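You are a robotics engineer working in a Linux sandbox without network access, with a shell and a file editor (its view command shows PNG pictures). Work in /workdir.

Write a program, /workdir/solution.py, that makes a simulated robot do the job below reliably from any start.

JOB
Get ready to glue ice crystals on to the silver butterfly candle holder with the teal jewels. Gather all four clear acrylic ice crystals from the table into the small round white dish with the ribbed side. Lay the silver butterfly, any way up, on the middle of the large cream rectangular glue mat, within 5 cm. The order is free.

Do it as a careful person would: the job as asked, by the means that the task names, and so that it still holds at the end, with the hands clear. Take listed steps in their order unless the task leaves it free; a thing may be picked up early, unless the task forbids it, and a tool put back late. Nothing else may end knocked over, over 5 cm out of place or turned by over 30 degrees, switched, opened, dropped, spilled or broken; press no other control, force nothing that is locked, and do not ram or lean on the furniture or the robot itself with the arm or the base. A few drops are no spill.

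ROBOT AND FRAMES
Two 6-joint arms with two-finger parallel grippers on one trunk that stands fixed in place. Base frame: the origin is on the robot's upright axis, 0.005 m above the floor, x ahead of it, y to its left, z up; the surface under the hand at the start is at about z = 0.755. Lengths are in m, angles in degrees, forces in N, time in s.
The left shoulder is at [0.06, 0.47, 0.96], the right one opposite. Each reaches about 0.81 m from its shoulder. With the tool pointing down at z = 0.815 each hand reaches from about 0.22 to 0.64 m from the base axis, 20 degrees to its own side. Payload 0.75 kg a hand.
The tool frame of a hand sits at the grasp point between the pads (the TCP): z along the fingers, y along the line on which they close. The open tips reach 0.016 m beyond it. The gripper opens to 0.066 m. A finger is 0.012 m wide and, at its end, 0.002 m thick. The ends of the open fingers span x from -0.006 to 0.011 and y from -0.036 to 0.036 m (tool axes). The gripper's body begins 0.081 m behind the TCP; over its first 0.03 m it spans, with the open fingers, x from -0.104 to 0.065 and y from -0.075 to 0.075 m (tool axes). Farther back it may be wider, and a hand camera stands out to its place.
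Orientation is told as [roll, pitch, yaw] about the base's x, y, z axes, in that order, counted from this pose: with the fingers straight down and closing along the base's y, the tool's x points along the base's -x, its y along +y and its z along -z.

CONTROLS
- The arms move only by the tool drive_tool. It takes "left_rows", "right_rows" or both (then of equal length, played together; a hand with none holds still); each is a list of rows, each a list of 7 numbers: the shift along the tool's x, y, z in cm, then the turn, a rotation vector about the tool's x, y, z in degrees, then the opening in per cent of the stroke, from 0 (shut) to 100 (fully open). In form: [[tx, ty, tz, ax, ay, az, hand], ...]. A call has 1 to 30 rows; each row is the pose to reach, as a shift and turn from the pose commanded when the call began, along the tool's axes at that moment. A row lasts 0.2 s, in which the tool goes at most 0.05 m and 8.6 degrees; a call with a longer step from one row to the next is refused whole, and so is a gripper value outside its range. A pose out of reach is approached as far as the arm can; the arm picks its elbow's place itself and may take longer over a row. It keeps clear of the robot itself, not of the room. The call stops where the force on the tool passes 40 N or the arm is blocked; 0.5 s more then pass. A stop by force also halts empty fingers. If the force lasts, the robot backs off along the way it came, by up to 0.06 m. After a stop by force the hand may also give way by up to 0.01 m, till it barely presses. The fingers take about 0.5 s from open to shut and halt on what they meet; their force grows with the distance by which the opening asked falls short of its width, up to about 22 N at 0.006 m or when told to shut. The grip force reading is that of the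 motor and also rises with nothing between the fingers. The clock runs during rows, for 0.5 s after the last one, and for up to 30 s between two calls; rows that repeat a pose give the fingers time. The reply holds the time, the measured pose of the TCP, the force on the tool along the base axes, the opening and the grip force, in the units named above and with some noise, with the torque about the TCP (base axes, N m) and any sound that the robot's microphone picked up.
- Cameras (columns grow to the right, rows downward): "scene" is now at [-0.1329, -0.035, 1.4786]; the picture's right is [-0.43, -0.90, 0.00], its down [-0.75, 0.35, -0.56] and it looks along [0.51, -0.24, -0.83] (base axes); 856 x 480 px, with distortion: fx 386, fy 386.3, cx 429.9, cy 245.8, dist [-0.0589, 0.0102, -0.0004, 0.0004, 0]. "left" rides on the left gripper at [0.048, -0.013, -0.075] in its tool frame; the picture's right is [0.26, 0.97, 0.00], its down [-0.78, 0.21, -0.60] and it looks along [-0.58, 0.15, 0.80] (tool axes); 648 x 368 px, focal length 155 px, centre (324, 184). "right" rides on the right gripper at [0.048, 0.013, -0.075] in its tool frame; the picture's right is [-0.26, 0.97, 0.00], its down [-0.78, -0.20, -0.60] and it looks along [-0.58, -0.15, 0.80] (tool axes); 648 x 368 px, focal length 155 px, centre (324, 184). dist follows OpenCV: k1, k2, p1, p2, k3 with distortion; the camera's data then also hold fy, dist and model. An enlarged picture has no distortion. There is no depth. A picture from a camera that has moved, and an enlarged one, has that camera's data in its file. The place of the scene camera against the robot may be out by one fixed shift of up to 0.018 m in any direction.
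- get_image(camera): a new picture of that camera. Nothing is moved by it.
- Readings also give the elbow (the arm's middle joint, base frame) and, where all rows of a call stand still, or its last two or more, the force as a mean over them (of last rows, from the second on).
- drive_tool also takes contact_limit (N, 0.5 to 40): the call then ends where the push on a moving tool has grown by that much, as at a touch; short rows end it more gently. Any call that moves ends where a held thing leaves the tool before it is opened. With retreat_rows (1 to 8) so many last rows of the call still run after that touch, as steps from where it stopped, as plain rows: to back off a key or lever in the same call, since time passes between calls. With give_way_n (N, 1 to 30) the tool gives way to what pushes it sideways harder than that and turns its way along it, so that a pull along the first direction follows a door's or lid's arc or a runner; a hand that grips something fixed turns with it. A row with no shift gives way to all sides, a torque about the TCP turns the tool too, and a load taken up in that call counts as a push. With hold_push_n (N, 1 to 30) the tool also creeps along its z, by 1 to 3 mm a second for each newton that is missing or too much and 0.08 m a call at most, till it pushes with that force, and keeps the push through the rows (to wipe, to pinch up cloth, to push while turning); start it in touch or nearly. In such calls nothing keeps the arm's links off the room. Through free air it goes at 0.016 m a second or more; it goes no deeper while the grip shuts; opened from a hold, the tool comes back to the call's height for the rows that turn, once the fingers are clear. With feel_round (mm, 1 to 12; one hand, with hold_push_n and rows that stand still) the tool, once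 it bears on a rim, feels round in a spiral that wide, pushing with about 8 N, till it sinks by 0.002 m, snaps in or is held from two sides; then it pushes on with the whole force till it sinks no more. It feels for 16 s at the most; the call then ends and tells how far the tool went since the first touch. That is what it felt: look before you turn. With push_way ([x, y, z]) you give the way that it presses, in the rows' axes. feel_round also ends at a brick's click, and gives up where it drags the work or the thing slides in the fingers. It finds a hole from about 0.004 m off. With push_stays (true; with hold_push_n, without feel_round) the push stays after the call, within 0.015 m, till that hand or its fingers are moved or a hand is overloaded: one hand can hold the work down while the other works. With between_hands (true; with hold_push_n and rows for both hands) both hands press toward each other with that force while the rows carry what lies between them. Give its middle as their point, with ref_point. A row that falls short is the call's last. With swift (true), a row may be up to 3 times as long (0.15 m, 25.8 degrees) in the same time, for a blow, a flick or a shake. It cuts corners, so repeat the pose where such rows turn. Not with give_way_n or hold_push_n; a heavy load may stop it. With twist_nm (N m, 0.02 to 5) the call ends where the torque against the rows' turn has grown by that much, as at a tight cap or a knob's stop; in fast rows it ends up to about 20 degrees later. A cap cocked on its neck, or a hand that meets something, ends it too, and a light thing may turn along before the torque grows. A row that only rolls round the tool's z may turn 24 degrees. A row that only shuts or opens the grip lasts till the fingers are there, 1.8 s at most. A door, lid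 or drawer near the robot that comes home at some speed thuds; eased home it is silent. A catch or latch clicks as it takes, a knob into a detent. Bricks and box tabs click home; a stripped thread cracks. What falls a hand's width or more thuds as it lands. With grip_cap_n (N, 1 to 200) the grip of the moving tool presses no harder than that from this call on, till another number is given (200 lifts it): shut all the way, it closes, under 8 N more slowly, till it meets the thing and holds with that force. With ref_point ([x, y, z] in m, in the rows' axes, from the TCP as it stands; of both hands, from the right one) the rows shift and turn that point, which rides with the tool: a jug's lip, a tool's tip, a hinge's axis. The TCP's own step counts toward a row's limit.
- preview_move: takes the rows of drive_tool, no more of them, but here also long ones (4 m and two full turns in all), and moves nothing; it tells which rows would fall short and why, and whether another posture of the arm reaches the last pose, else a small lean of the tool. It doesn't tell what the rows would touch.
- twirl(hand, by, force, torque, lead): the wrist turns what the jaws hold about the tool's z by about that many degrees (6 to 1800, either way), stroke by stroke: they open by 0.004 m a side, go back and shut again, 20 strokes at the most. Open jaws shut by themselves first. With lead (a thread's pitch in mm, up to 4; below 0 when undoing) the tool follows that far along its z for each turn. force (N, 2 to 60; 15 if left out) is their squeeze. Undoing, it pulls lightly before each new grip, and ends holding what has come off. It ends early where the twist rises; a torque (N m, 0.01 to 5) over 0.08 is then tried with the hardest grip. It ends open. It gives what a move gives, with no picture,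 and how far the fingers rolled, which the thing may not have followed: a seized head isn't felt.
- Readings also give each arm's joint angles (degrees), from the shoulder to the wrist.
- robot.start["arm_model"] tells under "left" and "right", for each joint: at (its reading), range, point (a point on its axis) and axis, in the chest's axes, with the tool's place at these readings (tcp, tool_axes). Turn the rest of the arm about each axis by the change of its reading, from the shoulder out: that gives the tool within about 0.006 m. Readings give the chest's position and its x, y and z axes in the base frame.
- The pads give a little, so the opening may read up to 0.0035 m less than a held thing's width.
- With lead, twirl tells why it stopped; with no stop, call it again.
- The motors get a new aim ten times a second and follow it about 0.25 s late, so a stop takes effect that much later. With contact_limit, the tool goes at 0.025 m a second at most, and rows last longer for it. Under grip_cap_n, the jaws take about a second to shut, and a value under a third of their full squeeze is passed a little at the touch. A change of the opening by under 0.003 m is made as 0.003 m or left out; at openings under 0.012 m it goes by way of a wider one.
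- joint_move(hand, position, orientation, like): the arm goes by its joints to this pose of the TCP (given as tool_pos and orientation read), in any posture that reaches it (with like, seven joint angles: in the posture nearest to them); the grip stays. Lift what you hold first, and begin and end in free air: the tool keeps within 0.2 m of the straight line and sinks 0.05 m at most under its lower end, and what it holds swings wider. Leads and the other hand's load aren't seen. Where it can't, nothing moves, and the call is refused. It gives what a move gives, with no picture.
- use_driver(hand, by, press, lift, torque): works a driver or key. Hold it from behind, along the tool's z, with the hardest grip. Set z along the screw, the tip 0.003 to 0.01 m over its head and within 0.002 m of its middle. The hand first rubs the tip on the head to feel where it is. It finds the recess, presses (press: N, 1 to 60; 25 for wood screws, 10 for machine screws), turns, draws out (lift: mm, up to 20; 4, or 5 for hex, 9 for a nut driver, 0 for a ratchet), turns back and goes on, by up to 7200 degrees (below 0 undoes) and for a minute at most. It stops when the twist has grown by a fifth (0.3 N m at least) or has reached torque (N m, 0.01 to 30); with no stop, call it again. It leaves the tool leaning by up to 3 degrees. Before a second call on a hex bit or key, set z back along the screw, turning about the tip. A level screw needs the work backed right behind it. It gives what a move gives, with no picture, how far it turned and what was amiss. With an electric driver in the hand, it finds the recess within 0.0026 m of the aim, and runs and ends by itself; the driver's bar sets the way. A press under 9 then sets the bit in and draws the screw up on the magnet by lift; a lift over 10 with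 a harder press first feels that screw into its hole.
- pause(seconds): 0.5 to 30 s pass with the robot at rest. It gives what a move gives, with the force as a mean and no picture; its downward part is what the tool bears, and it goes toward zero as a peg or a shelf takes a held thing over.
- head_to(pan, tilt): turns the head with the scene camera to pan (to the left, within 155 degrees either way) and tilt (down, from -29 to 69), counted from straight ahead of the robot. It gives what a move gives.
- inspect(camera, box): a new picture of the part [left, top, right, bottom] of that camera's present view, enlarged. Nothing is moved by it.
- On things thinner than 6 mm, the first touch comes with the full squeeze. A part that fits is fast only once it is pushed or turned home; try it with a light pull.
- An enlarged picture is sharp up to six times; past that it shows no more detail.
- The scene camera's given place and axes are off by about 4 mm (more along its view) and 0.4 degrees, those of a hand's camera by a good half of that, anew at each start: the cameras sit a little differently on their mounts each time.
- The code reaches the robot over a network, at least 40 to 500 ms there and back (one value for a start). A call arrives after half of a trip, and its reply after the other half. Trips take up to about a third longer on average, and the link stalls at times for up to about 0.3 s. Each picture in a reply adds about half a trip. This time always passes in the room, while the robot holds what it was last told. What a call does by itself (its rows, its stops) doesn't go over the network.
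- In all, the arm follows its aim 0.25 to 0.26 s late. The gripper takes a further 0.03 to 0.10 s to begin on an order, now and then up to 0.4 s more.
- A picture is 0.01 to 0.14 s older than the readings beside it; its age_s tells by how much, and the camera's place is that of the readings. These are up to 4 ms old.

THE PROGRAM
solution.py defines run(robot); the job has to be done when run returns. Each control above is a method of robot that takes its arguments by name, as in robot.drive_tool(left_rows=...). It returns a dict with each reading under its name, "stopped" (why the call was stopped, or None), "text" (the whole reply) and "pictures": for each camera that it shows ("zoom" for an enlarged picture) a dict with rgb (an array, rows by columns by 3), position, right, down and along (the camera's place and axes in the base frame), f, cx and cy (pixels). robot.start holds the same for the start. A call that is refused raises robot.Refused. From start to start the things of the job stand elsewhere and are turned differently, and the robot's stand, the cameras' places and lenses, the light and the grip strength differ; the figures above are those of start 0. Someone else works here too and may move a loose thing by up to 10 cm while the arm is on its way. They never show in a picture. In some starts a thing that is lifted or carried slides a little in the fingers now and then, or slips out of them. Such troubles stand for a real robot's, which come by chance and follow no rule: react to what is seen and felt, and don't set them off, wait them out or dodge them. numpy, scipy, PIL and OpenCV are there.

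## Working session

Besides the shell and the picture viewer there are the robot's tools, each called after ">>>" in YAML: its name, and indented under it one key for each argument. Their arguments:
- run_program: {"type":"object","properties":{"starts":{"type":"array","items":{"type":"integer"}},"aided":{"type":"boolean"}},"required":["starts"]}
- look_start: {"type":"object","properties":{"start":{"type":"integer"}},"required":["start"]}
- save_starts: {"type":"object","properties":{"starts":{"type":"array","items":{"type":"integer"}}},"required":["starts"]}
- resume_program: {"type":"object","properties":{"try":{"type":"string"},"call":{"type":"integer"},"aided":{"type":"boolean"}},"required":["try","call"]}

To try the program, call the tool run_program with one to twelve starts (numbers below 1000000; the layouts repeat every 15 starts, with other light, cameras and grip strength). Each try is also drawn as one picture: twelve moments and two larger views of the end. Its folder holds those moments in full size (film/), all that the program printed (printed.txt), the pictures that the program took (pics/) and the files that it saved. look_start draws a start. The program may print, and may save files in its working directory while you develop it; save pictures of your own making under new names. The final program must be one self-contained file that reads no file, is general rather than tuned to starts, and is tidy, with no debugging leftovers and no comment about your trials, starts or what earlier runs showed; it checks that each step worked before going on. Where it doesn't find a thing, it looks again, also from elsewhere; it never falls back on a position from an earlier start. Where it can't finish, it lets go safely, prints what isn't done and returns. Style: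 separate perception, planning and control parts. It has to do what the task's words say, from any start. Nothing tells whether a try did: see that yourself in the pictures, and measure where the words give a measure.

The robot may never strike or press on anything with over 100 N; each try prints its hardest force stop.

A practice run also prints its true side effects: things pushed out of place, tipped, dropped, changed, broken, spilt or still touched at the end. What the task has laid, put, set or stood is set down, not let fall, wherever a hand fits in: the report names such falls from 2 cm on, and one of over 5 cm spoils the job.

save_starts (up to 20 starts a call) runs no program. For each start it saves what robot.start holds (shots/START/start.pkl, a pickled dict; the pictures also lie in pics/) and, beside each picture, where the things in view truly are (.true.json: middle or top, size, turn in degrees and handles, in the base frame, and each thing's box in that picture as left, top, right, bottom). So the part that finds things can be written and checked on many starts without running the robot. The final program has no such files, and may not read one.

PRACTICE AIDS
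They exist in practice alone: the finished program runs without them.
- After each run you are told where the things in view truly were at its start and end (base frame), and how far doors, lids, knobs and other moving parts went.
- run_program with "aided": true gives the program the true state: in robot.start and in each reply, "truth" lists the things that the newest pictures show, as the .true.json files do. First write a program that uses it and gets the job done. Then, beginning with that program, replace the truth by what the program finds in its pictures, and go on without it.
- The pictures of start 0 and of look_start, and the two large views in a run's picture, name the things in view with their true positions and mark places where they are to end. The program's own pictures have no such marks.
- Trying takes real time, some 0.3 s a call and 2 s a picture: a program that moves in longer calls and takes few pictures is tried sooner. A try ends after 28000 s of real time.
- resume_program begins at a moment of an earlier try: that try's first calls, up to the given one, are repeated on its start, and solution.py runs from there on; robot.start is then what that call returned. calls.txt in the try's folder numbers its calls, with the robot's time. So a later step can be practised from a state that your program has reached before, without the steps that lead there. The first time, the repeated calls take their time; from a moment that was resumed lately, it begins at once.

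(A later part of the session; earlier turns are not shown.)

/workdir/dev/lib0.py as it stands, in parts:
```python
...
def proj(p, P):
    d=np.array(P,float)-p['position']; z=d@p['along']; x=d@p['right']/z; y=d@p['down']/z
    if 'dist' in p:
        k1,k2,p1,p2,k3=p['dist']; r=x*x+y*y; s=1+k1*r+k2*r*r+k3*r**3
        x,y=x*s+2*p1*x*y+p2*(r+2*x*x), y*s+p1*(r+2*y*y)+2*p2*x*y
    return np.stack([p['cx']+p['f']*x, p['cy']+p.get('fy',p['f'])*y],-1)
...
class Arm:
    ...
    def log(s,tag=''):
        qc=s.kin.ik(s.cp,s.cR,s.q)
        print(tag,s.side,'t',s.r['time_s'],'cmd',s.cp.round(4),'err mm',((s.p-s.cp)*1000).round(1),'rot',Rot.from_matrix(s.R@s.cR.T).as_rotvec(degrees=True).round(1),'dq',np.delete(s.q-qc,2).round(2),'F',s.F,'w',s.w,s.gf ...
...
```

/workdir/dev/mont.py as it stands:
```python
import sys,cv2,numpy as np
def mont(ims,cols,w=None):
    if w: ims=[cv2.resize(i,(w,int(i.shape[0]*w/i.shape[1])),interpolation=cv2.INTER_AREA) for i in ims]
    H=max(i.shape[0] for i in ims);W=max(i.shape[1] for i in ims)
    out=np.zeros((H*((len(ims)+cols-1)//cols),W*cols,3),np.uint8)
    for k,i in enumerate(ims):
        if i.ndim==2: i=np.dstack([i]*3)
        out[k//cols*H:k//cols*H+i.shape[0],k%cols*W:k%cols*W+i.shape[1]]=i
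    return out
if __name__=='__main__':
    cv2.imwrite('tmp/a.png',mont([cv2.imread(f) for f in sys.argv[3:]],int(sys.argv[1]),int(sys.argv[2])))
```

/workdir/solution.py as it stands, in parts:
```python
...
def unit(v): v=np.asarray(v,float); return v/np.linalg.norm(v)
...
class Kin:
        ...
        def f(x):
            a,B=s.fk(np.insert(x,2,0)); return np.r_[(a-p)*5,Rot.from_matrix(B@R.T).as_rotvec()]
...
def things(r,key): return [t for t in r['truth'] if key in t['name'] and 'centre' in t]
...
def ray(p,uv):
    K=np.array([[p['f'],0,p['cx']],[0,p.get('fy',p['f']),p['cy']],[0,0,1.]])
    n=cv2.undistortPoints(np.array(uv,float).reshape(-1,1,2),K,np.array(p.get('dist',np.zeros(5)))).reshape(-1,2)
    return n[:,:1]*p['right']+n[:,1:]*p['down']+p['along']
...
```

View /workdir/tmp/a.png

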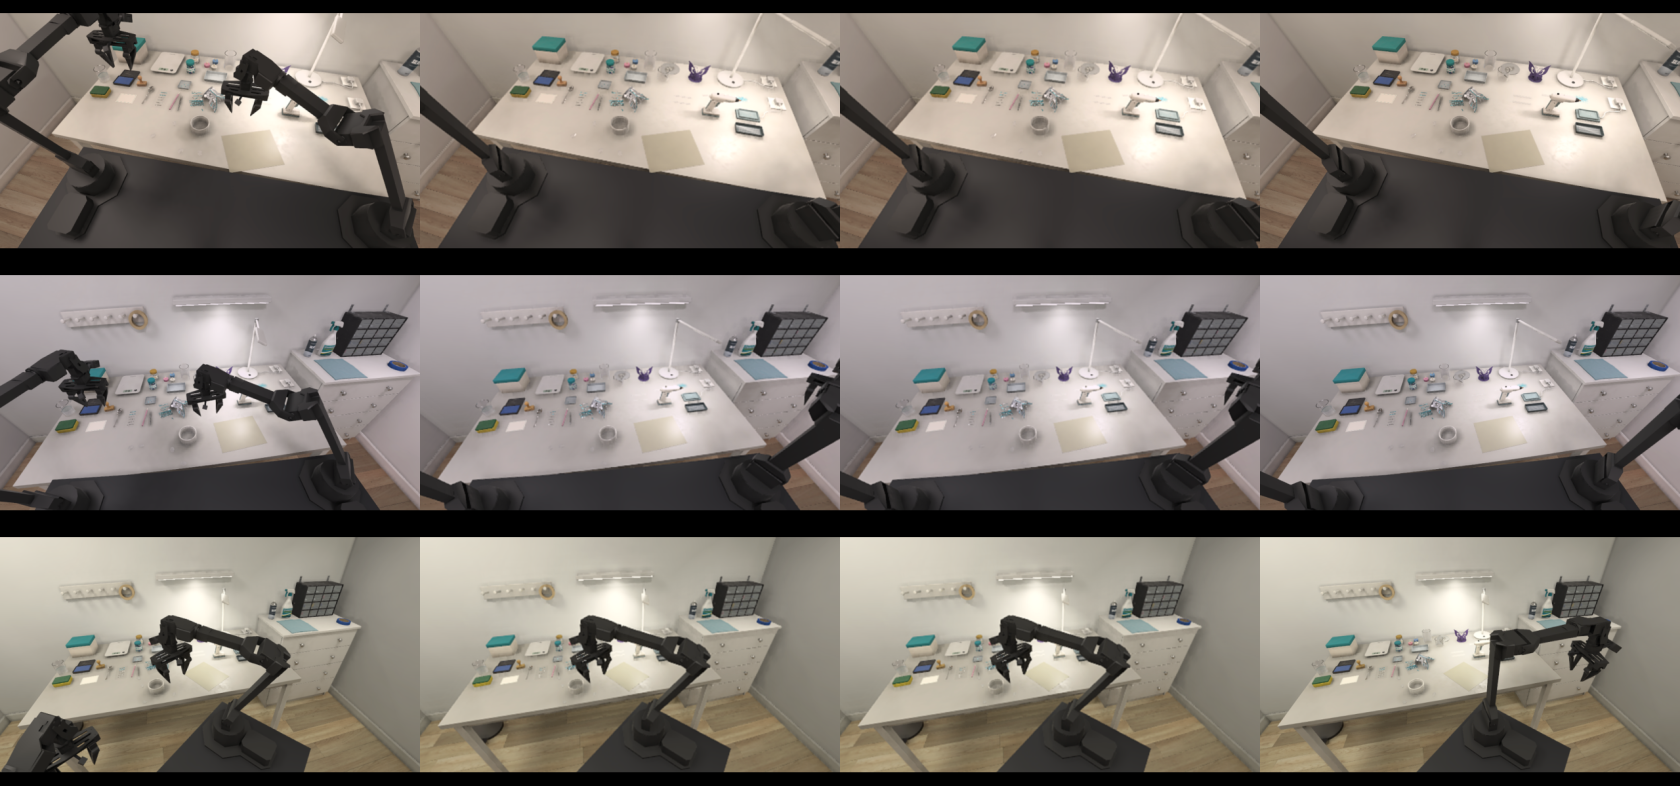

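```bash
cd /workdir && cp solution.py dev/survey0.py && cat > dev/t1.py <<'E'
import sys; sys.path.insert(0,'/workdir/dev')
from survey0 import *
def truth(s):
    T=[]
    for c in ['scene','left','right']: T+=json.load(open(f'/workdir/shots/{s}/pics/000_{c}.true.json'))['things']
    return {'truth':T}
def tf(s):
    b=things(truth(s),'butterfly')[0]; R=Rot.from_euler('z',b['yaw']-150,degrees=True).as_matrix(); c=np.array(b['centre'])-[0,0,0.019]
    return R,c
if __name__=='__main__':
  for name,obs in(('top',{2:(607,43),5:(457,73),11:(456,106),6:(526,53),4:(589,28)}),('tip',{2:(628,82),5:(467,118),11:(459,132),6:(547,105),4:(600,80)}),('base',{2:(580,160),5:(450,180),6:(508,178),7:(503,200)})):
    A=0;B=0;L=[]
    for s,uv in obs.items():
        p=pickle.load(open(f'/workdir/shots/{s}/start.pkl','rb'))['pictures']['scene']; R,c=tf(s)
        o=R.T@(p['position']-c); d=unit(R.T@ray(p,[uv])[0]); M=np.eye(3)-np.outer(d,d); A=A+M;B=B+M@o; L.append((M,o))
    X=np.linalg.solve(A,B); print(name,X.round(3),[round(np.linalg.norm(M@(X-o)),3) for M,o in L])
    if name=='tip': tip=X
  for s in range(15):
    R,c=tf(s); f=lambda P:(R.T@(np.array(P)-c))[:2].round(2).tolist()
    T=truth(s); t=R@tip+c
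    print(s,'L',f([.06,.47,0]),'R',f([.06,-.47,0]),'tip',t.round(2),'dL %.2f dR %.2f'%(np.hypot(t[0]-.06,t[1]-.47),np.hypot(t[0]-.06,t[1]+.47)),'mat',f(things(T,'mat')[0]['centre']),'dish',[f(t['centre']) for t in things(T,'dish')[:1]],'cr',[f(t['centre']) for t in things(T,'crystal')[:4]])
E
python3 dev/t1.py
```

```text
top [ 0.304 -0.563  0.418] [np.float64(0.006), np.float64(0.007), np.float64(0.003), np.float64(0.008), np.float64(0.002)]
tip [-0.095 -0.418  0.435] [np.float64(0.003), np.float64(0.004), np.float64(0.006), np.float64(0.007), np.float64(0.001)]
base [ 0.255 -0.538  0.029] [np.float64(0.01), np.float64(0.004), np.float64(0.006), np.float64(0.007)]
0 L [-0.59, 0.63] R [-0.54, -0.31] tip [ 0.5  -0.6   1.19] dL 1.16 dR 0.46 mat [-0.28, -0.21] dish [[-0.18, 0.02]] cr [[-0.19, 0.25], [-0.13, 0.24], [-0.28, 0.05], [-0.36, 0.04]]
1 L [-0.54, 0.36] R [-0.57, -0.58] tip [ 0.53 -0.29  1.19] dL 0.89 dR 0.51 mat [-0.28, -0.21] dish [[-0.19, 0.04]] cr [[-0.19, 0.17], [-0.27, 0.25], [-0.33, 0.1], [-0.33, 0.02]]
2 L [-0.56, 0.28] R [-1.28, -0.33] tip [0.89 0.38 1.2 ] dL 0.83 dR 1.19 mat [-0.29, -0.22] dish [[-0.18, 0.0]] cr [[-0.24, 0.22], [-0.19, 0.31], [-0.29, 0.05], [-0.32, 0.13]]
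3 L [-0.45, 0.74] R [-0.57, -0.2] tip [ 0.56 -0.63  1.19] dL 1.21 dR 0.52 mat [-0.21, -0.27] dish [[-0.16, 0.09]] cr [[-0.26, 0.19], [-0.13, 0.3], [-0.35, 0.2], [-0.26, 0.09]]
4 L [-0.53, 0.4] R [-0.67, -0.53] tip [ 0.61 -0.27  1.2 ] dL 0.93 dR 0.59 mat [-0.24, -0.23] dish [[-0.16, 0.02]] cr [[-0.25, 0.09], [-0.12, 0.28], [-0.19, 0.23], [-0.3, 0.15]]
5 L [-0.51, 0.36] R [-0.69, -0.57] tip [ 0.62 -0.21  1.19] dL 0.88 dR 0.62 mat [-0.28, -0.27] dish [[-0.16, -0.02]] cr [[-0.18, 0.11], [-0.27, 0.27], [-0.3, 0.14], [-0.34, 0.02]]
6 L [-0.54, 0.45] R [-0.68, -0.48] tip [ 0.63 -0.32  1.2 ] dL 0.97 dR 0.59 mat [-0.21, -0.28] dish [[-0.2, 0.02]] cr [[-0.21, 0.18], [-0.24, 0.32], [-0.16, 0.2], [-0.33, 0.02]]
7 L [-0.5, 0.41] R [-0.6, -0.53] tip [ 0.55 -0.31  1.19] dL 0.92 dR 0.52 mat [-0.24, -0.29] dish [[-0.22, -0.02]] cr [[-0.28, 0.06], [-0.22, 0.22], [-0.23, 0.27], [-0.36, 0.01]]
8 L [-0.64, 0.27] R [-0.62, -0.67] tip [ 0.59 -0.23  1.2 ] dL 0.88 dR 0.58 mat [-0.26, -0.29] dish [[-0.23, -0.08]] cr [[-0.21, 0.21], [-0.12, 0.25], [-0.25, 0.16], [-0.29, 0.06]]
9 L [-0.57, 0.41] R [-0.57, -0.53] tip [ 0.53 -0.36  1.2 ] dL 0.95 dR 0.49 mat [-0.23, -0.25] dish [[-0.24, -0.02]] cr [[-0.22, 0.17], [-0.29, 0.15], [-0.33, 0.07], [-0.34, -0.08]]
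10 L [-0.58, 0.38] R [-0.68, -0.55] tip [ 0.63 -0.28  1.19] dL 0.94 dR 0.60 mat [-0.27, -0.28] dish [[-0.17, 0.06]] cr [[-0.22, 0.18], [-0.31, 0.21], [-0.17, 0.16], [-0.29, -0.11]]
11 L [-1.25, 0.56] R [-0.7, -0.2] tip [ 0.42 -1.    1.19] dL 1.51 dR 0.64 mat [-0.21, -0.25] dish [] cr [[-0.13, 0.18], [-0.21, 0.15], [-0.35, 0.14], [-0.33, -0.02]]
12 L [-0.58, 0.29] R [-0.58, -0.65] tip [ 0.54 -0.23  1.2 ] dL 0.85 dR 0.54 mat [-0.26, -0.29] dish [[-0.18, -0.06]] cr [[-0.14, 0.19], [-0.2, 0.26], [-0.18, 0.05], [-0.32, 0.15]]
13 L [-0.5, 0.38] R [-0.61, -0.55] tip [ 0.56 -0.27  1.19] dL 0.90 dR 0.54 mat [-0.26, -0.27] dish [[-0.21, 0.02]] cr [[-0.22, 0.15], [-0.28, 0.13], [-0.22, 0.21], [-0.29, 0.03]]
14 L [-0.56, 0.45] R [-0.72, -0.47] tip [ 0.66 -0.31  1.2 ] dL 0.98 dR 0.63 mat [-0.27, -0.19] dish [[-0.18, 0.08]] cr [[-0.13, 0.18], [-0.2, 0.29], [-0.23, 0.21], [-0.26, 0.05]]
```

```bash
cd /workdir && ls runs/004_start11/pics/*.png | xargs -n1 basename | tr '\n' ' '; python3 dev/mont.py 4 480 $(for s in 0 1 2 3 4 5 6 7 8 9 10 11; do ls runs/004_start$s/pics/*zoom.png | tail -1; done)
```

```text
000_left.png 000_right.png 000_scene.png 006_scene.png 007_zoom.png 008_zoom.png 009_zoom.png 010_zoom.png 011_zoom.png 012_zoom.png 013_zoom.png 014_zoom.png 015_zoom.png 016_zoom.png 
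```

View /workdir/tmp/a.png

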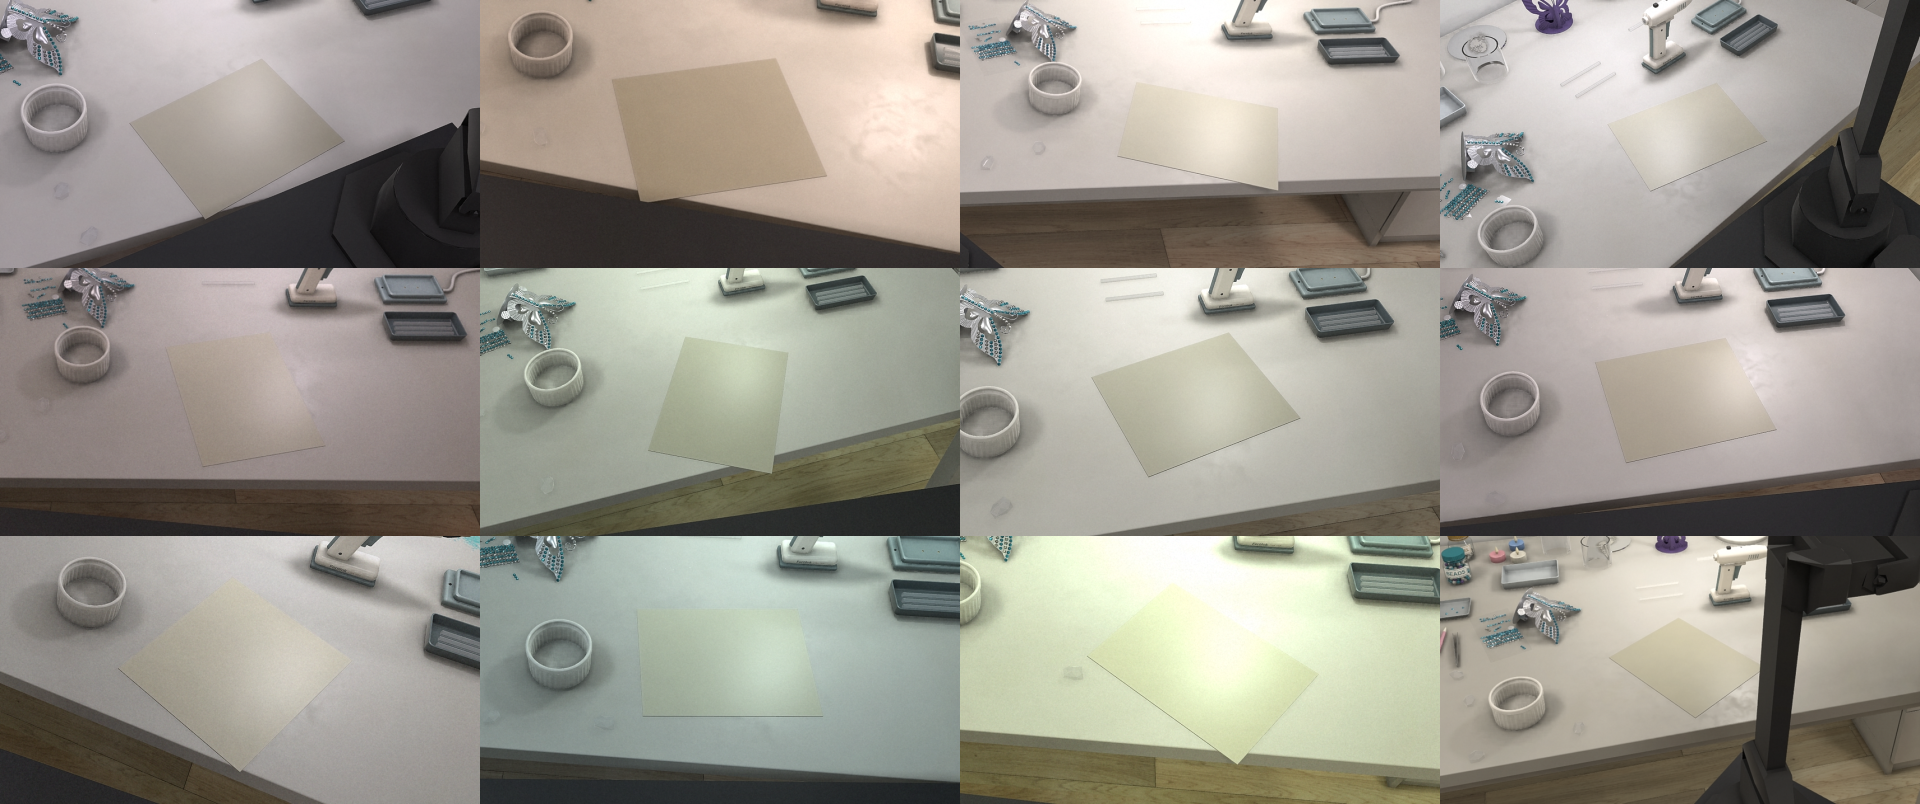

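```bash
cd /workdir && cat > dev/data.py <<'E'
import json,glob,cv2,numpy as np,os
def load(png):
    p=json.load(open(png[:-4]+'.json'))
    p={k:(np.array(v) if isinstance(v,list) else v) for k,v in p.items()}
    p['rgb']=cv2.imread(png)[:,:,::-1].copy(); p['file']=png; return p
def survey(d):
    S=json.load(open(d+'/survey.json')); z=sorted(glob.glob(d+'/pics/*zoom.png')); n=len(S['tiles'])
    return dict(scene=sorted(glob.glob(d+'/pics/*scene.png'))[-1],tiles=z[:n],close=list(zip(S['close'],z[n:])),truth=S['truth'])
E
cat > dev/t2.py <<'E'
import sys; sys.path.insert(0,'/workdir/dev')
from survey0 import *; from data import *; from mont import mont
A=[];B=[]
for s in range(12):
    S=survey(f'runs/004_start{s}'); n=0
    for t,f in S['close']:
        if 'crystal' not in t['name']: continue
        p=load(f); g=(np.arange(116)-57.5)*0.0006; c=t['centre']; n+=1
        P=np.stack(np.broadcast_arrays(c[0]-g[:,None],c[1]-g[None,:],c[2]),-1)
        uv=proj(p,P).astype(np.float32); im=cv2.remap(cv2.GaussianBlur(p['rgb'].astype(np.float32),(0,0),0.7),uv,None,cv2.INTER_LINEAR)
        l=np.log(im+1); l-=np.median(l,(0,1)); A.append(np.clip(128+l*900,0,255).astype(np.uint8)[:,:,::-1])
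        ch=cv2.GaussianBlur(l[...,2]-l[...,0],(0,0),2); B.append(np.clip(100+ch*4000,0,255).astype(np.uint8))
    for k in range(n,4): A.append(A[-1]*0);B.append(B[-1]*0)
cv2.imwrite('tmp/a.png',mont(A+B,16))
E
python3 dev/t2.py
```

```text
(no output)
```

View /workdir/tmp/a.png

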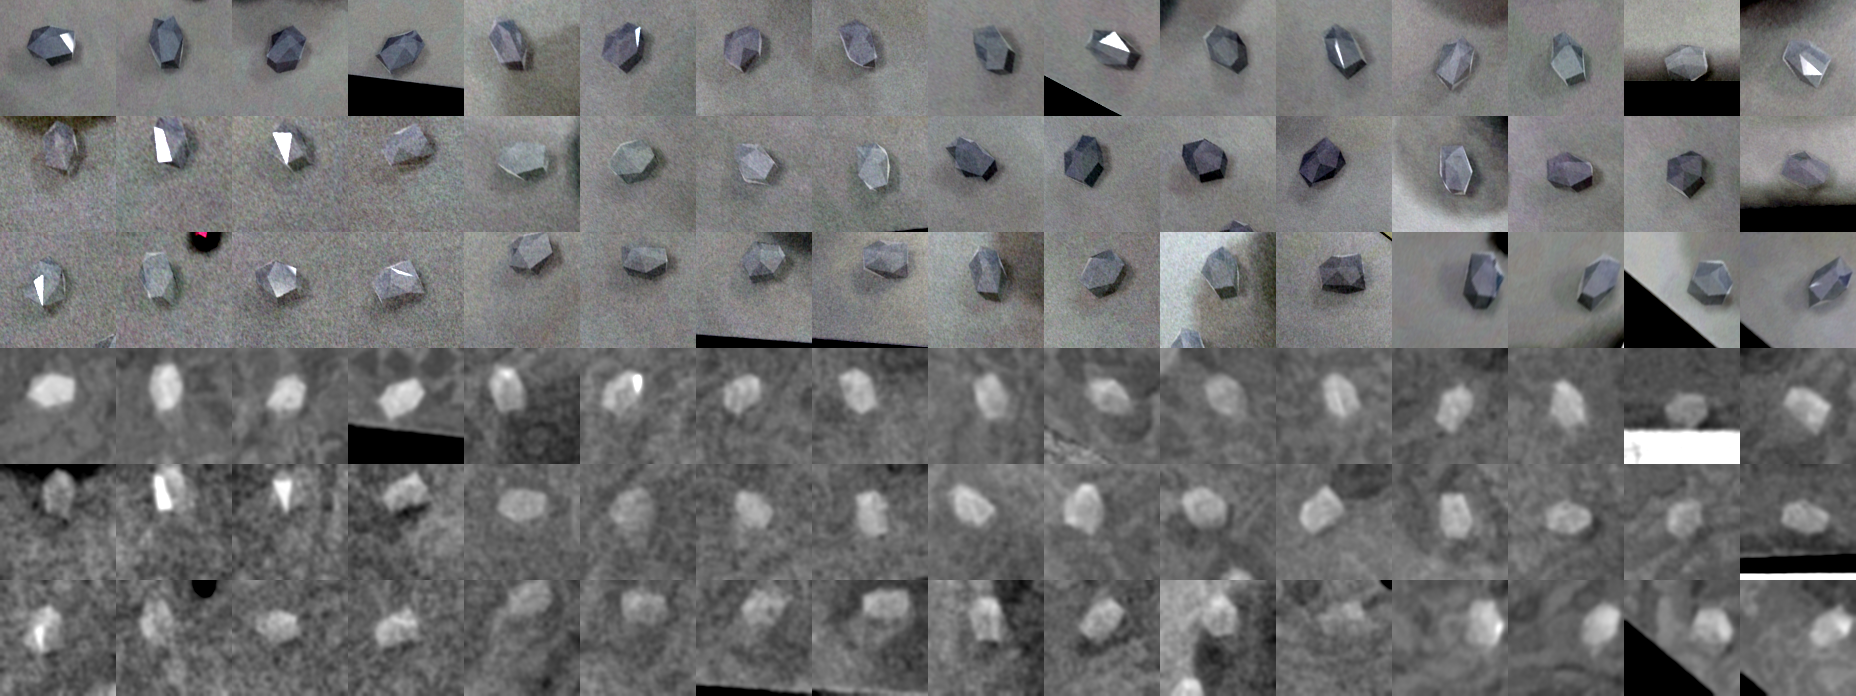

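```bash
cd /workdir && cat > dev/t3.py <<'E'
import sys; sys.path.insert(0,'/workdir/dev')
from survey0 import *; from data import *; from mont import mont
from scipy import ndimage as ni
def teal(rgb):
    x=cv2.GaussianBlur(rgb.astype(np.float32),(0,0),0.8); g=x.mean(2); w=np.median(x[g>np.percentile(g,50)],0); x=x/w
    return (np.minimum(x[...,1],x[...,2])-x[...,0])/(x[...,1]+x[...,2]+0.3)*2
def views():
    V=[]
    for s in range(12):
        for t,f in survey(f'runs/004_start{s}')['close']:
            if 'butterfly' in t['name']: V.append((load(f),t))
    for i in (6,10,14,19): V.append((load(f'runs/003_start1/pics/{i:03d}_zoom.png'),V[1][1]))
    return V
def blobs(p,t):
    T=teal(p['rgb']); s=p['f']/((np.array(t['centre'])+[0,0,0.02]-p['position'])@p['along'])
    m=ni.binary_fill_holes(cv2.morphologyEx((T>0.15).astype(np.uint8),cv2.MORPH_CLOSE,np.ones((2,2)))) if 0 else (T>0.15)
    m=m.astype(np.float32); D=cv2.GaussianBlur(m,(0,0),0.0013*s)-cv2.GaussianBlur(m,(0,0),0.0024*s)
    k=int(0.0035*s)|1; v,u=np.nonzero((D==cv2.dilate(D,cv2.getStructuringElement(2,(k,k))))&(D>0.08))
    return T,np.c_[u,v].astype(float),s
if __name__=='__main__':
    V=views(); A=[]
    for i in (0,12,13,15):
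        p,t=V[i]; T,b,s=blobs(p,t); c=proj(p,np.array(t['centre'])+[0,0,0.015]); k=900/(0.15*s)
        M=np.array([[k,0,450-k*c[0]],[0,k,450-k*c[1]]]); im=cv2.warpAffine(p['rgb'][:,:,::-1],M,(900,900),flags=cv2.INTER_CUBIC)
        for j,q in enumerate(b):
            x=(M@[*q,1]).astype(int); cv2.circle(im,tuple(x.tolist()),2,(0,0,255),-1); cv2.putText(im,str(j),(int(x[0])-8,int(x[1])-4),0,0.45,(0,255,255),1)
        A.append(im)
    cv2.imwrite('tmp/a.png',mont(A,2))
E
python3 dev/t3.py
```

```text
(no output)
```

View /workdir/tmp/a.png

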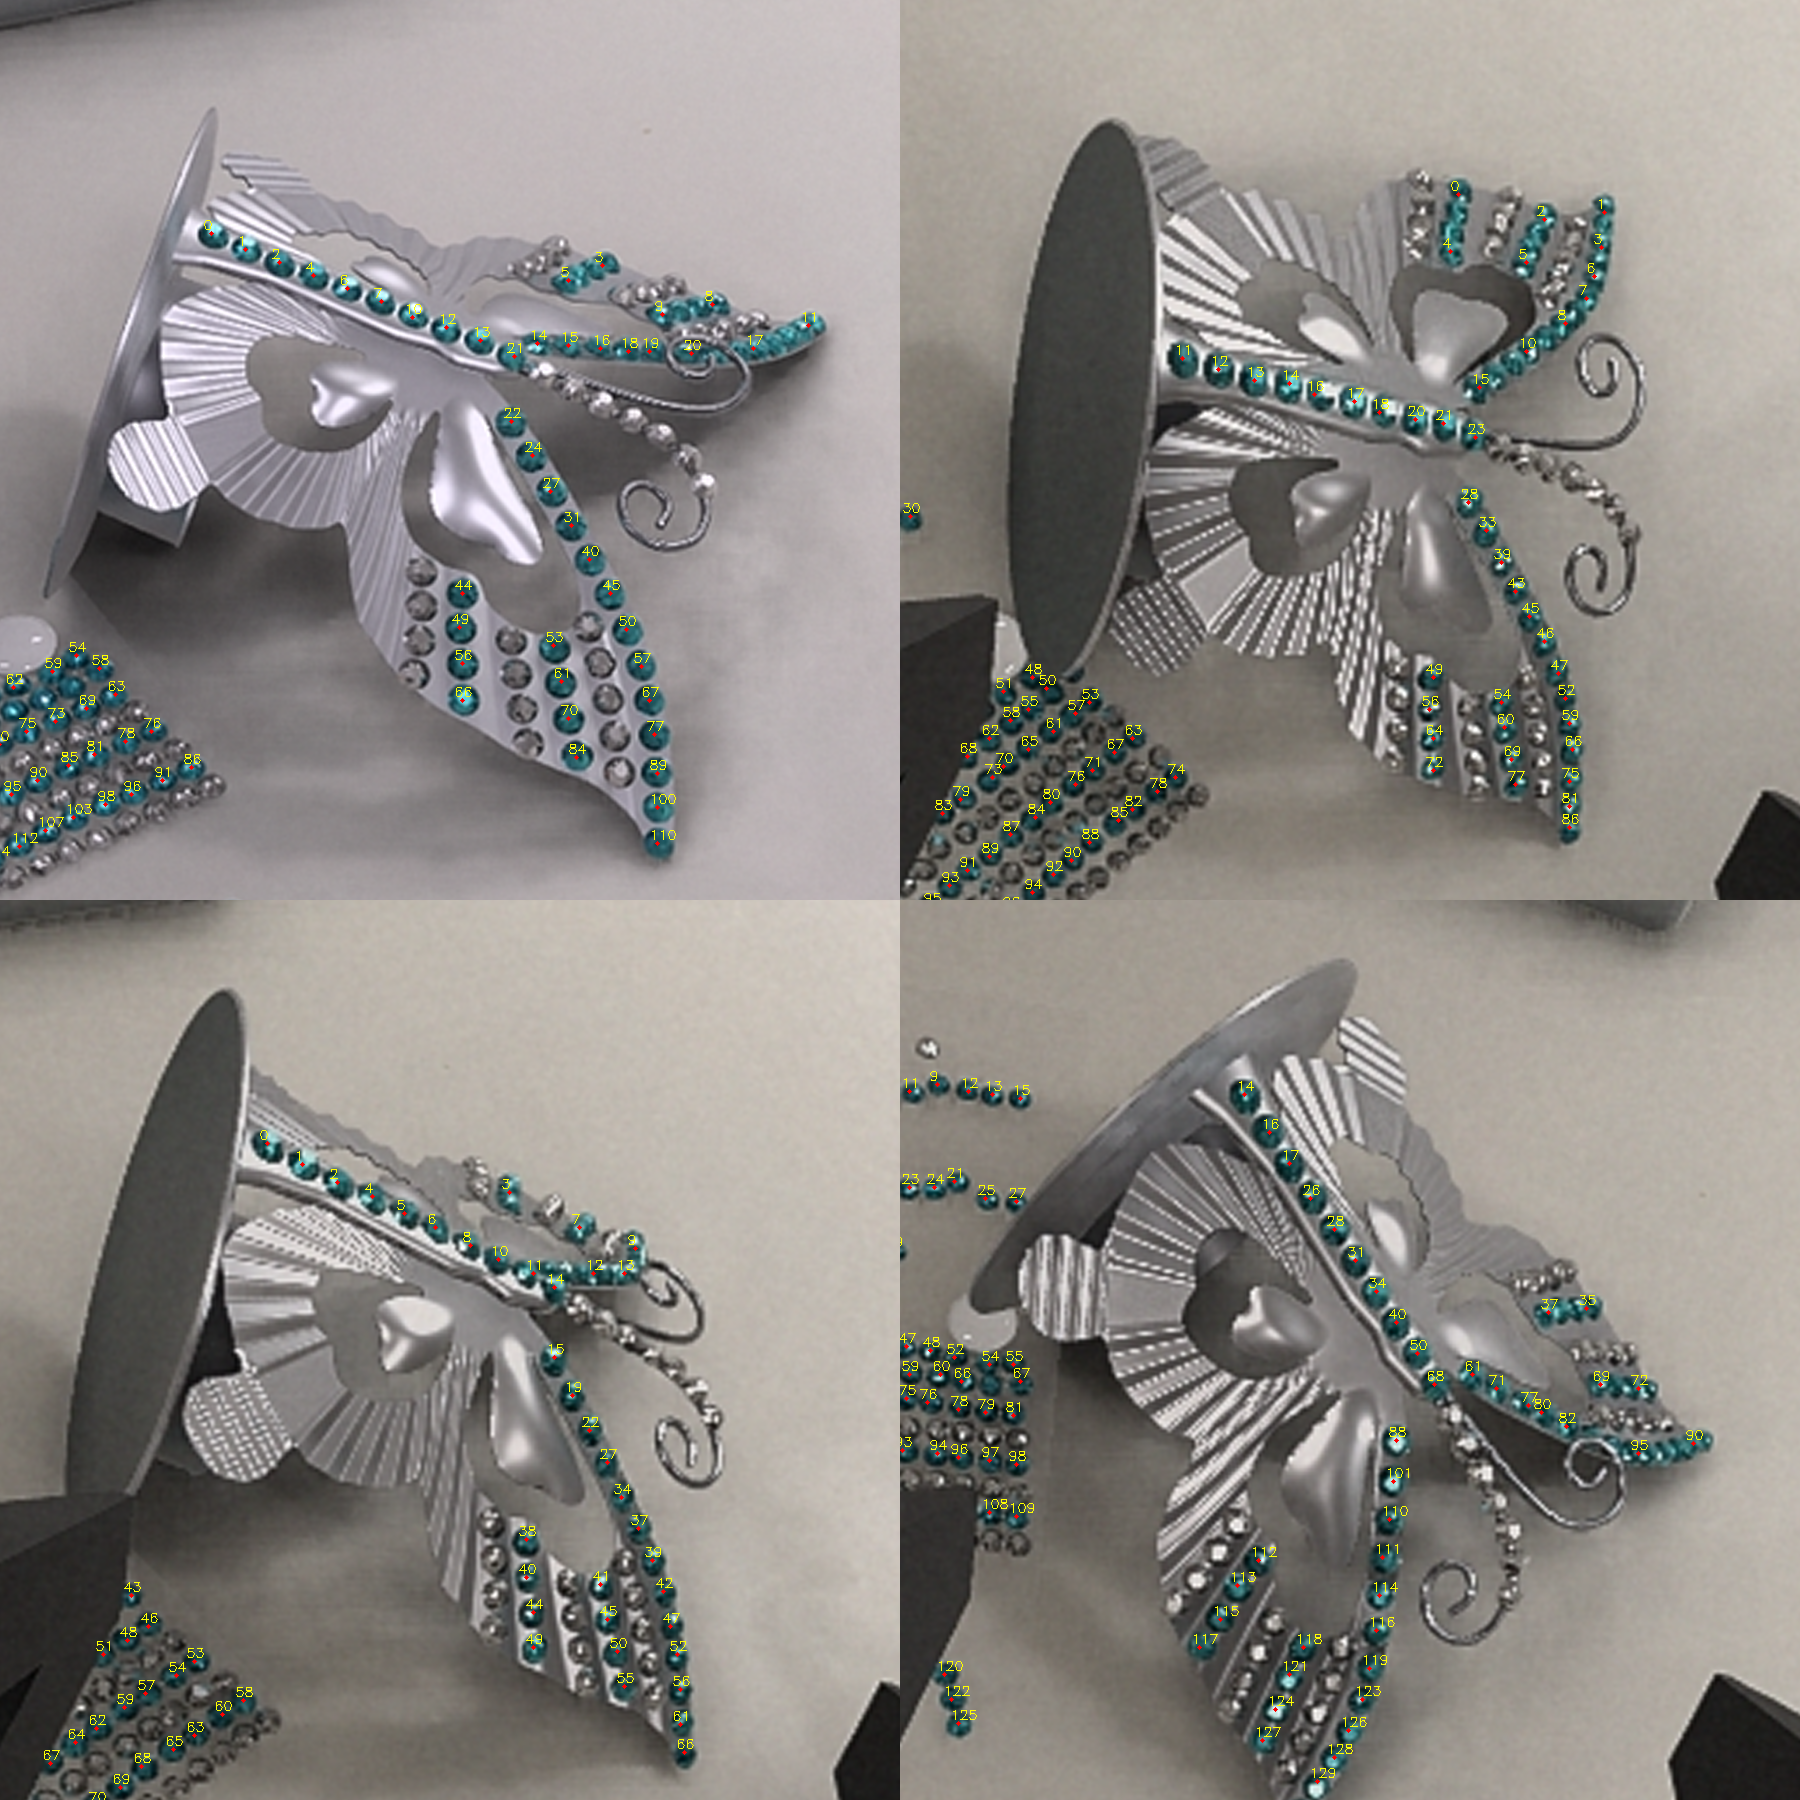

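```bash
cd /workdir && cat > dev/t4.py <<'E'
from t3 import *
from scipy.optimize import least_squares
V=views(); BL=[blobs(p,t) for p,t in V]
def unm(i,q):
    p,t=V[i]; s=BL[i][2]; c=proj(p,np.array(t['centre'])+[0,0,0.015]); k=900/(0.15*s); return (np.array(q,float)%900-450)/k+c
C={0:[0,1,2,4,6,7,10,12,13,21, 22,24,27,31,40,45,50,57,67,77,89,100,110, 44,49,56,66, 53,61,70,84, 14,15,16],
12:[11,12,13,14,16,17,18,20,21,23, 28,33,39,43,45,46,47,52,59,66,75,81,86, 49,56,64,72, 54,60,69,77, 15],
13:[0,1,2,4,5,6,8,10,11,14, 15,19,22,27,34,37,39,42,47,52,56,61,66, 38,40,44,49, 41,45,50,55],
15:[14,16,17,26,28,31,34,40,50,68, 88,101,110,111,114,116,119,123,126,128,129,-1,-1, 112,113,115,117, 118,121,124,127, 61,71]}
obs={i:[(j,BL[i][1][b]) for j,b in enumerate(c) if b>=0] for i,c in C.items()}
for i,q in{0:(815,324),12:(1604,206),15:(1703,1440)}.items(): obs[i].append((43,unm(i,q)))
rim={0:[(214,108),(48,596),(168,230),(108,400)],12:[(1113,119),(1157,300),(1146,500),(1100,630),(1008,520),(1025,300),(1060,175)],13:[(230,989),(250,1100),(225,1270),(170,1430),(67,1460),(110,1220),(170,1065)],15:[(1345,959),(1250,1000),(1130,1100),(1020,1220),(970,1305),(1340,1005)]}
rim={i:unm(i,q) for i,q in rim.items()}
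def W(i,d,X):
    t=V[i][1]; R=Rot.from_euler('z',t['yaw']+90,degrees=True)*Rot.from_rotvec(d[3:]); return R.apply(X+d[:3])+np.array(t['centre'])-[0,0,0.0187]
def unpack(x):
    J=x[:93].reshape(-1,3); return np.r_[J,J[10:]*[1,-1,1]],x[93:97],x[97:].reshape(-1,6)
th=np.linspace(0,2*np.pi,720)
def disc(D): return np.array([D[0],0,D[1]])+D[2]*(np.cos(th)[:,None]*[0,1,0]+np.sin(th)[:,None]*[np.sin(D[3]),0,np.cos(D[3])])
def f(x):
    J,D,d=unpack(x); r=[J[:10,1]*3000]
    for i,o in obs.items():
        r.append((proj(V[i][0],W(i,d[i],J[[j for j,_ in o]]))-np.array([q for _,q in o])).ravel())
    for i,q in rim.items():
        e=proj(V[i][0],W(i,d[i],disc(D))); k=np.linalg.norm(e[None,:-1]-q[:,None],axis=2).argmin(1); tg=e[k+1]-e[k]; tg/=np.linalg.norm(tg,axis=1)[:,None]; z=q-e[k]; r.append(z[:,0]*tg[:,1]-z[:,1]*tg[:,0])
    for i in range(16): r.append(d[i]/([.008]*3+[.008 if i<12 else .05]*3))
    r.append([(D[1]-D[2]*np.cos(D[3]))/0.0003,(D[3]-np.radians(23))/0.01])
    return np.concatenate(r)
x=np.r_[np.tile([0,-.01,.03],31),-.05,.037,.04,.4,np.zeros(96)]
r0=rim; rim={}; x=least_squares(f,x,x_scale='jac').x; rim=r0
x=least_squares(f,x,x_scale='jac',loss='soft_l1',max_nfev=30).x
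J,D,d=unpack(x)
for i in list(range(1,12))+[14]:
    uv=proj(V[i][0],W(i,d[i],J)); b=BL[i][1]; s=BL[i][2]
    best=max((np.exp(-(np.linalg.norm(uv[:,None]+(q-uv[5])-b[None],axis=2).min(1)/s/0.002)**2).sum(),tuple(q-uv[5])) for q in b)
    dd=np.linalg.norm(uv[:,None]+best[1]-b[None],axis=2); obs[i]=[(j,b[dd[j].argmin()]) for j in range(31) if dd[j].min()<0.002*s]
r=least_squares(f,x,x_scale='jac',loss='soft_l1',max_nfev=60); x=r.x
J,D,d=unpack(x); print(np.sqrt(np.mean(r.fun**2)),{i:len(o) for i,o in obs.items()}); print((J[:31]*1000).round(1).tolist()); print(D[:3]*1000,np.degrees(D[3])); print(np.c_[d[:,:3]*1000,np.degrees(d[:,3:])].round(1), (d[:12,:3].mean(0)*1000).round(1))
a=D[3]; B=np.array([[np.sin(a),0,np.cos(a)],[0,-1,0],[np.cos(a),0,-np.sin(a)]]); print('own',(((J[:31]-[D[0],0,D[1]])@B.T)*1000).round(1).tolist(),'mid',((np.array([0,0,.0187])-[D[0],0,D[1]])@B.T*1000).round(1))
np.savez('tmp/bfly.npz',J=J,D=D,d=d)
for name,o in{'lobe':{0:(158,466),13:(235,1428),15:(1062,1288)},'wing near base':{0:(165,318),13:(225,1262),15:(1135,1165)},'antenna':{0:(662,520),12:(1598,580),13:(690,1455),15:(1455,1605)},'bodyfoot':{0:(172,260),15:(1192,1095)}}.items():
    X=least_squares(lambda X:np.concatenate([proj(V[i][0],W(i,d[i],X))-unm(i,q) for i,q in o.items()]),[0,0,.03]).x; print(name,(X*1000).round(1),((X-[D[0],0,D[1]])@B.T*1000).round(1))
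E
cd /workdir && PYTHONPATH=dev python3 dev/t4.py
```

```text
Traceback (most recent call last):
  File "/workdir/dev/t4.py", line 1, in <module>
    from t3 import *
  File "/workdir/dev/t3.py", line 2, in <module>
    from survey0 import *; from data import *; from mont import mont
    ^^^^^^^^^^^^^^^^^^^^^
  File "/workdir/dev/survey0.py", line 1, in <module>
    import numpy as np, cv2, pickle, time, json
ModuleNotFoundError: No module named 'cv2'
```

```bash
cd /workdir && python3 dev/t4.py
```

```text
129.18260324622415 {0: 35, 12: 33, 13: 31, 15: 32, 1: 31, 2: 30, 3: 31, 4: 31, 5: 30, 6: 31, 7: 31, 8: 31, 9: 31, 10: 31, 11: 31, 14: 18}
[[-30.0, 0.0, 65.0], [-24.8, 0.1, 62.2], [-19.6, -0.0, 60.3], [-14.2, 0.0, 58.3], [-9.3, 0.1, 55.9], [-3.7, 0.1, 54.1], [1.3, -0.0, 51.6], [6.7, -0.1, 49.8], [12.2, -0.0, 47.9], [17.4, -0.1, 45.2], [18.4, -9.4, 39.7], [22.2, -13.2, 36.0], [25.9, -17.2, 32.4], [29.6, -21.2, 29.1], [33.2, -25.0, 25.4], [37.0, -28.7, 22.0], [40.6, -33.8, 19.2], [43.5, -37.6, 15.1], [45.5, -42.3, 12.1], [47.2, -47.1, 9.5], [48.3, -52.5, 6.1], [49.1, -57.8, 3.5], [50.1, -62.6, 0.5], [15.1, -37.4, 27.6], [15.4, -42.6, 25.0], [16.9, -47.9, 22.2], [17.6, -53.3, 19.4], [29.9, -40.0, 20.3], [31.7, -44.4, 16.7], [34.0, -50.0, 14.3], [36.0, -54.8, 10.4]]
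[4.45749245e+12 2.37425277e+02 5.07048580e+02] 80.12789254182812
[[ -4.    2.5   8.7 123.5  84.4 -64.5]
 [ -4.8  -0.3  12.8  -0.1  -0.2  -0.1]
 [  3.4   4.2   2.1  -0.1   0.    0.1]
 [  1.4   3.8   1.5  -0.1   0.1   0.1]
 [  1.    5.4  21.8  -0.2   0.    0.1]
 [  0.6   3.8   4.1  -0.2   0.    0.1]
 [ -5.8   2.3   8.   -0.   -0.1  -0.1]
 [  0.7   3.2   4.6  -0.2   0.    0.1]
 [ -3.4  -0.8  11.3  -0.   -0.2  -0.1]
 [  3.2  14.3  17.8  -0.1  -0.2   0. ]
 [  1.3   5.9  11.4  -0.1   0.    0.1]
 [  7.4  12.4   8.6  -0.1   0.    0.1]
 [  3.6   1.6 -10.9   5.3  30.9  -7. ]
 [  0.3   5.2  -0.5  -4.8 -69.4  11.3]
 [  0.4  -0.    1.1  -0.1   0.3   0.6]
 [  0.3   1.1  -5.9  29.3  22.5  17.1]] [0.1 4.7 9.4]
own [[-4391489945313.9, -0.0, -764234906098.0], [-4391489945309.3, -0.1, -764234906094.4], [-4391489945304.5, 0.0, -764234906091.6], [-4391489945299.5, -0.0, -764234906088.7], [-4391489945295.1, -0.1, -764234906085.5], [-4391489945289.9, -0.1, -764234906082.8], [-4391489945285.4, 0.0, -764234906079.5], [-4391489945280.4, 0.1, -764234906076.8], [-4391489945275.3, 0.0, -764234906073.9], [-4391489945270.6, 0.1, -764234906070.4], [-4391489945270.6, 9.4, -764234906064.8], [-4391489945267.5, 13.2, -764234906060.6], [-4391489945264.4, 17.2, -764234906056.3], [-4391489945261.4, 21.2, -764234906052.4], [-4391489945258.5, 25.0, -764234906048.2], [-4391489945255.3, 28.7, -764234906044.2], [-4391489945252.3, 33.8, -764234906040.8], [-4391489945250.1, 37.6, -764234906036.3], [-4391489945248.6, 42.3, -764234906033.0], [-4391489945247.4, 47.1, -764234906030.1], [-4391489945246.9, 52.5, -764234906026.6], [-4391489945246.5, 57.8, -764234906023.9], [-4391489945246.1, 62.6, -764234906020.7], [-4391489945275.9, 37.4, -764234906053.5], [-4391489945276.0, 42.6, -764234906050.8], [-4391489945275.0, 47.9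, -764234906047.8], [-4391489945274.8, 53.3, -764234906045.0], [-4391489945262.6, 40.0, -764234906043.7], [-4391489945261.5, 44.4, -764234906039.8], [-4391489945259.5, 50.0, -764234906037.1], [-4391489945258.3, 54.8, -764234906032.9]] mid [-4.39148995e+12  0.00000000e+00 -7.64234906e+11]
lobe [-57.9 -15.1  -1.6] [-4.39148995e+12  1.51000000e+01 -7.64234906e+11]
wing near base [-67.3  -6.1 -21. ] [-4.39148995e+12  6.10000000e+00 -7.64234906e+11]
antenna [ 53.4  -7.2 -26.4] [-4.39148995e+12  7.20000000e+00 -7.64234906e+11]
bodyfoot [-85.1 -15.2 -44.9] [-4.39148995e+12  1.52000000e+01 -7.64234906e+11]
```

```bash
cd /workdir && sed -i "s/^r0=rim; rim={}; x=least_squares(f,x,x_scale='jac').x; rim=r0/r0=rim; rim={}; x=least_squares(f,x).x; rim=r0; x[93:97]=[-.05,.037,.04,.4]/; s/,x_scale='jac',loss/,loss/; s/r.append(\[(D\[1\]-D\[2\]/r.append([(J[22,2]-0.003)\/0.0005,(D[1]-D[2]/" dev/t4.py && python3 dev/t4.py
```

```text
0.40845267825377346 {0: 35, 12: 33, 13: 31, 15: 32, 1: 31, 2: 30, 3: 31, 4: 31, 5: 30, 6: 31, 7: 31, 8: 31, 9: 31, 10: 31, 11: 31, 14: 12}
[[-29.6, 0.0, 68.0], [-24.3, -0.0, 65.7], [-19.2, -0.1, 63.3], [-13.9, 0.0, 61.4], [-8.9, 0.2, 58.9], [-3.4, 0.1, 57.1], [1.6, 0.1, 54.7], [6.8, -0.1, 52.7], [12.2, -0.0, 50.7], [17.5, -0.1, 48.1], [18.4, -9.3, 42.6], [22.3, -13.2, 39.0], [26.2, -17.0, 35.5], [29.7, -20.8, 31.7], [33.3, -24.9, 28.4], [37.0, -28.5, 24.8], [40.7, -33.1, 21.6], [43.5, -37.4, 18.1], [45.5, -41.9, 14.9], [47.2, -46.8, 12.1], [48.2, -52.2, 9.1], [49.3, -57.4, 6.2], [50.1, -62.5, 3.0], [15.0, -36.8, 30.3], [15.4, -42.0, 27.4], [16.8, -47.3, 24.7], [17.5, -52.6, 21.5], [29.8, -39.6, 22.8], [31.5, -44.3, 19.5], [34.0, -49.6, 16.7], [35.9, -54.3, 13.0]]
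[-48.64126211  39.57532123  42.85140555] 22.749746236348297
[[-4.1  2.2  6.1  0.3  0.1 -0.1]
 [-9.6  3.   6.5  0.1 -0.2  0.6]
 [ 4.7  6.  -0.1 -0.1 -0.1 -0.1]
 [ 5.3 -4.2  7.3  0.1 -0.1  0.1]
 [-2.1 12.8  7.1 -0.1  0.  -0.2]
 [ 3.3  4.3  7.9 -0.2  0.3 -0.4]
 [-8.8  4.2  2.2 -0.1  0.2 -0.3]
 [ 1.8  4.   3.   0.1 -0.1  0.2]
 [-4.2 -2.4  8.7  0.1 -0.1  0.2]
 [ 0.5 15.9 12.4  0.  -0.  -0. ]
 [ 0.6  8.   7.3 -0.1  0.1 -0.3]
 [ 4.3 21.   1.8 -0.  -0.  -0. ]
 [ 2.8  0.7 -3.8  0.3 -1.8  3.1]
 [-0.6  4.3 -2.8  0.3 -1.9  3. ]
 [ 1.  -2.1  0.2 -2.   0.   2.8]
 [ 0.2  3.1 -6.7  1.7 -1.6  2.5]] [-0.7  6.2  5.9]
own [[33.6, -0.0, 6.6], [33.6, 0.0, 12.4], [33.3, 0.1, 18.0], [33.6, -0.0, 23.6], [33.1, -0.2, 29.1], [33.7, -0.1, 34.9], [33.4, -0.1, 40.5], [33.6, 0.1, 46.1], [33.8, 0.0, 51.8], [33.5, 0.1, 57.7], [28.7, 9.3, 60.7], [26.9, 13.2, 65.7], [25.1, 17.0, 70.6], [23.1, 20.8, 75.3], [21.4, 24.9, 79.9], [19.5, 28.5, 84.7], [18.0, 33.1, 89.3], [15.8, 37.4, 93.2], [13.7, 41.9, 96.4], [11.7, 46.8, 99.0], [9.3, 52.2, 101.1], [7.1, 57.4, 103.2], [4.4, 62.5, 105.2], [16.1, 36.8, 62.3], [13.6, 42.0, 63.7], [11.6, 47.3, 66.1], [8.9, 52.6, 68.0], [14.8, 39.6, 78.9], [12.5, 44.3, 81.7], [10.9, 49.6, 85.0], [8.2, 54.3, 88.3]] mid [-0.4  0.  52.9]
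lobe [-33.1 -34.9  49.9] [15.5 34.9 10.3]
wing near base [-34.3 -17.1  63.5] [27.6 17.1  4. ]
antenna [ 44.5 -18.4  32.8] [29.7 18.4 88.5]
bodyfoot [-35.1  -5.4  66.7] [30.3  5.4  2. ]
```

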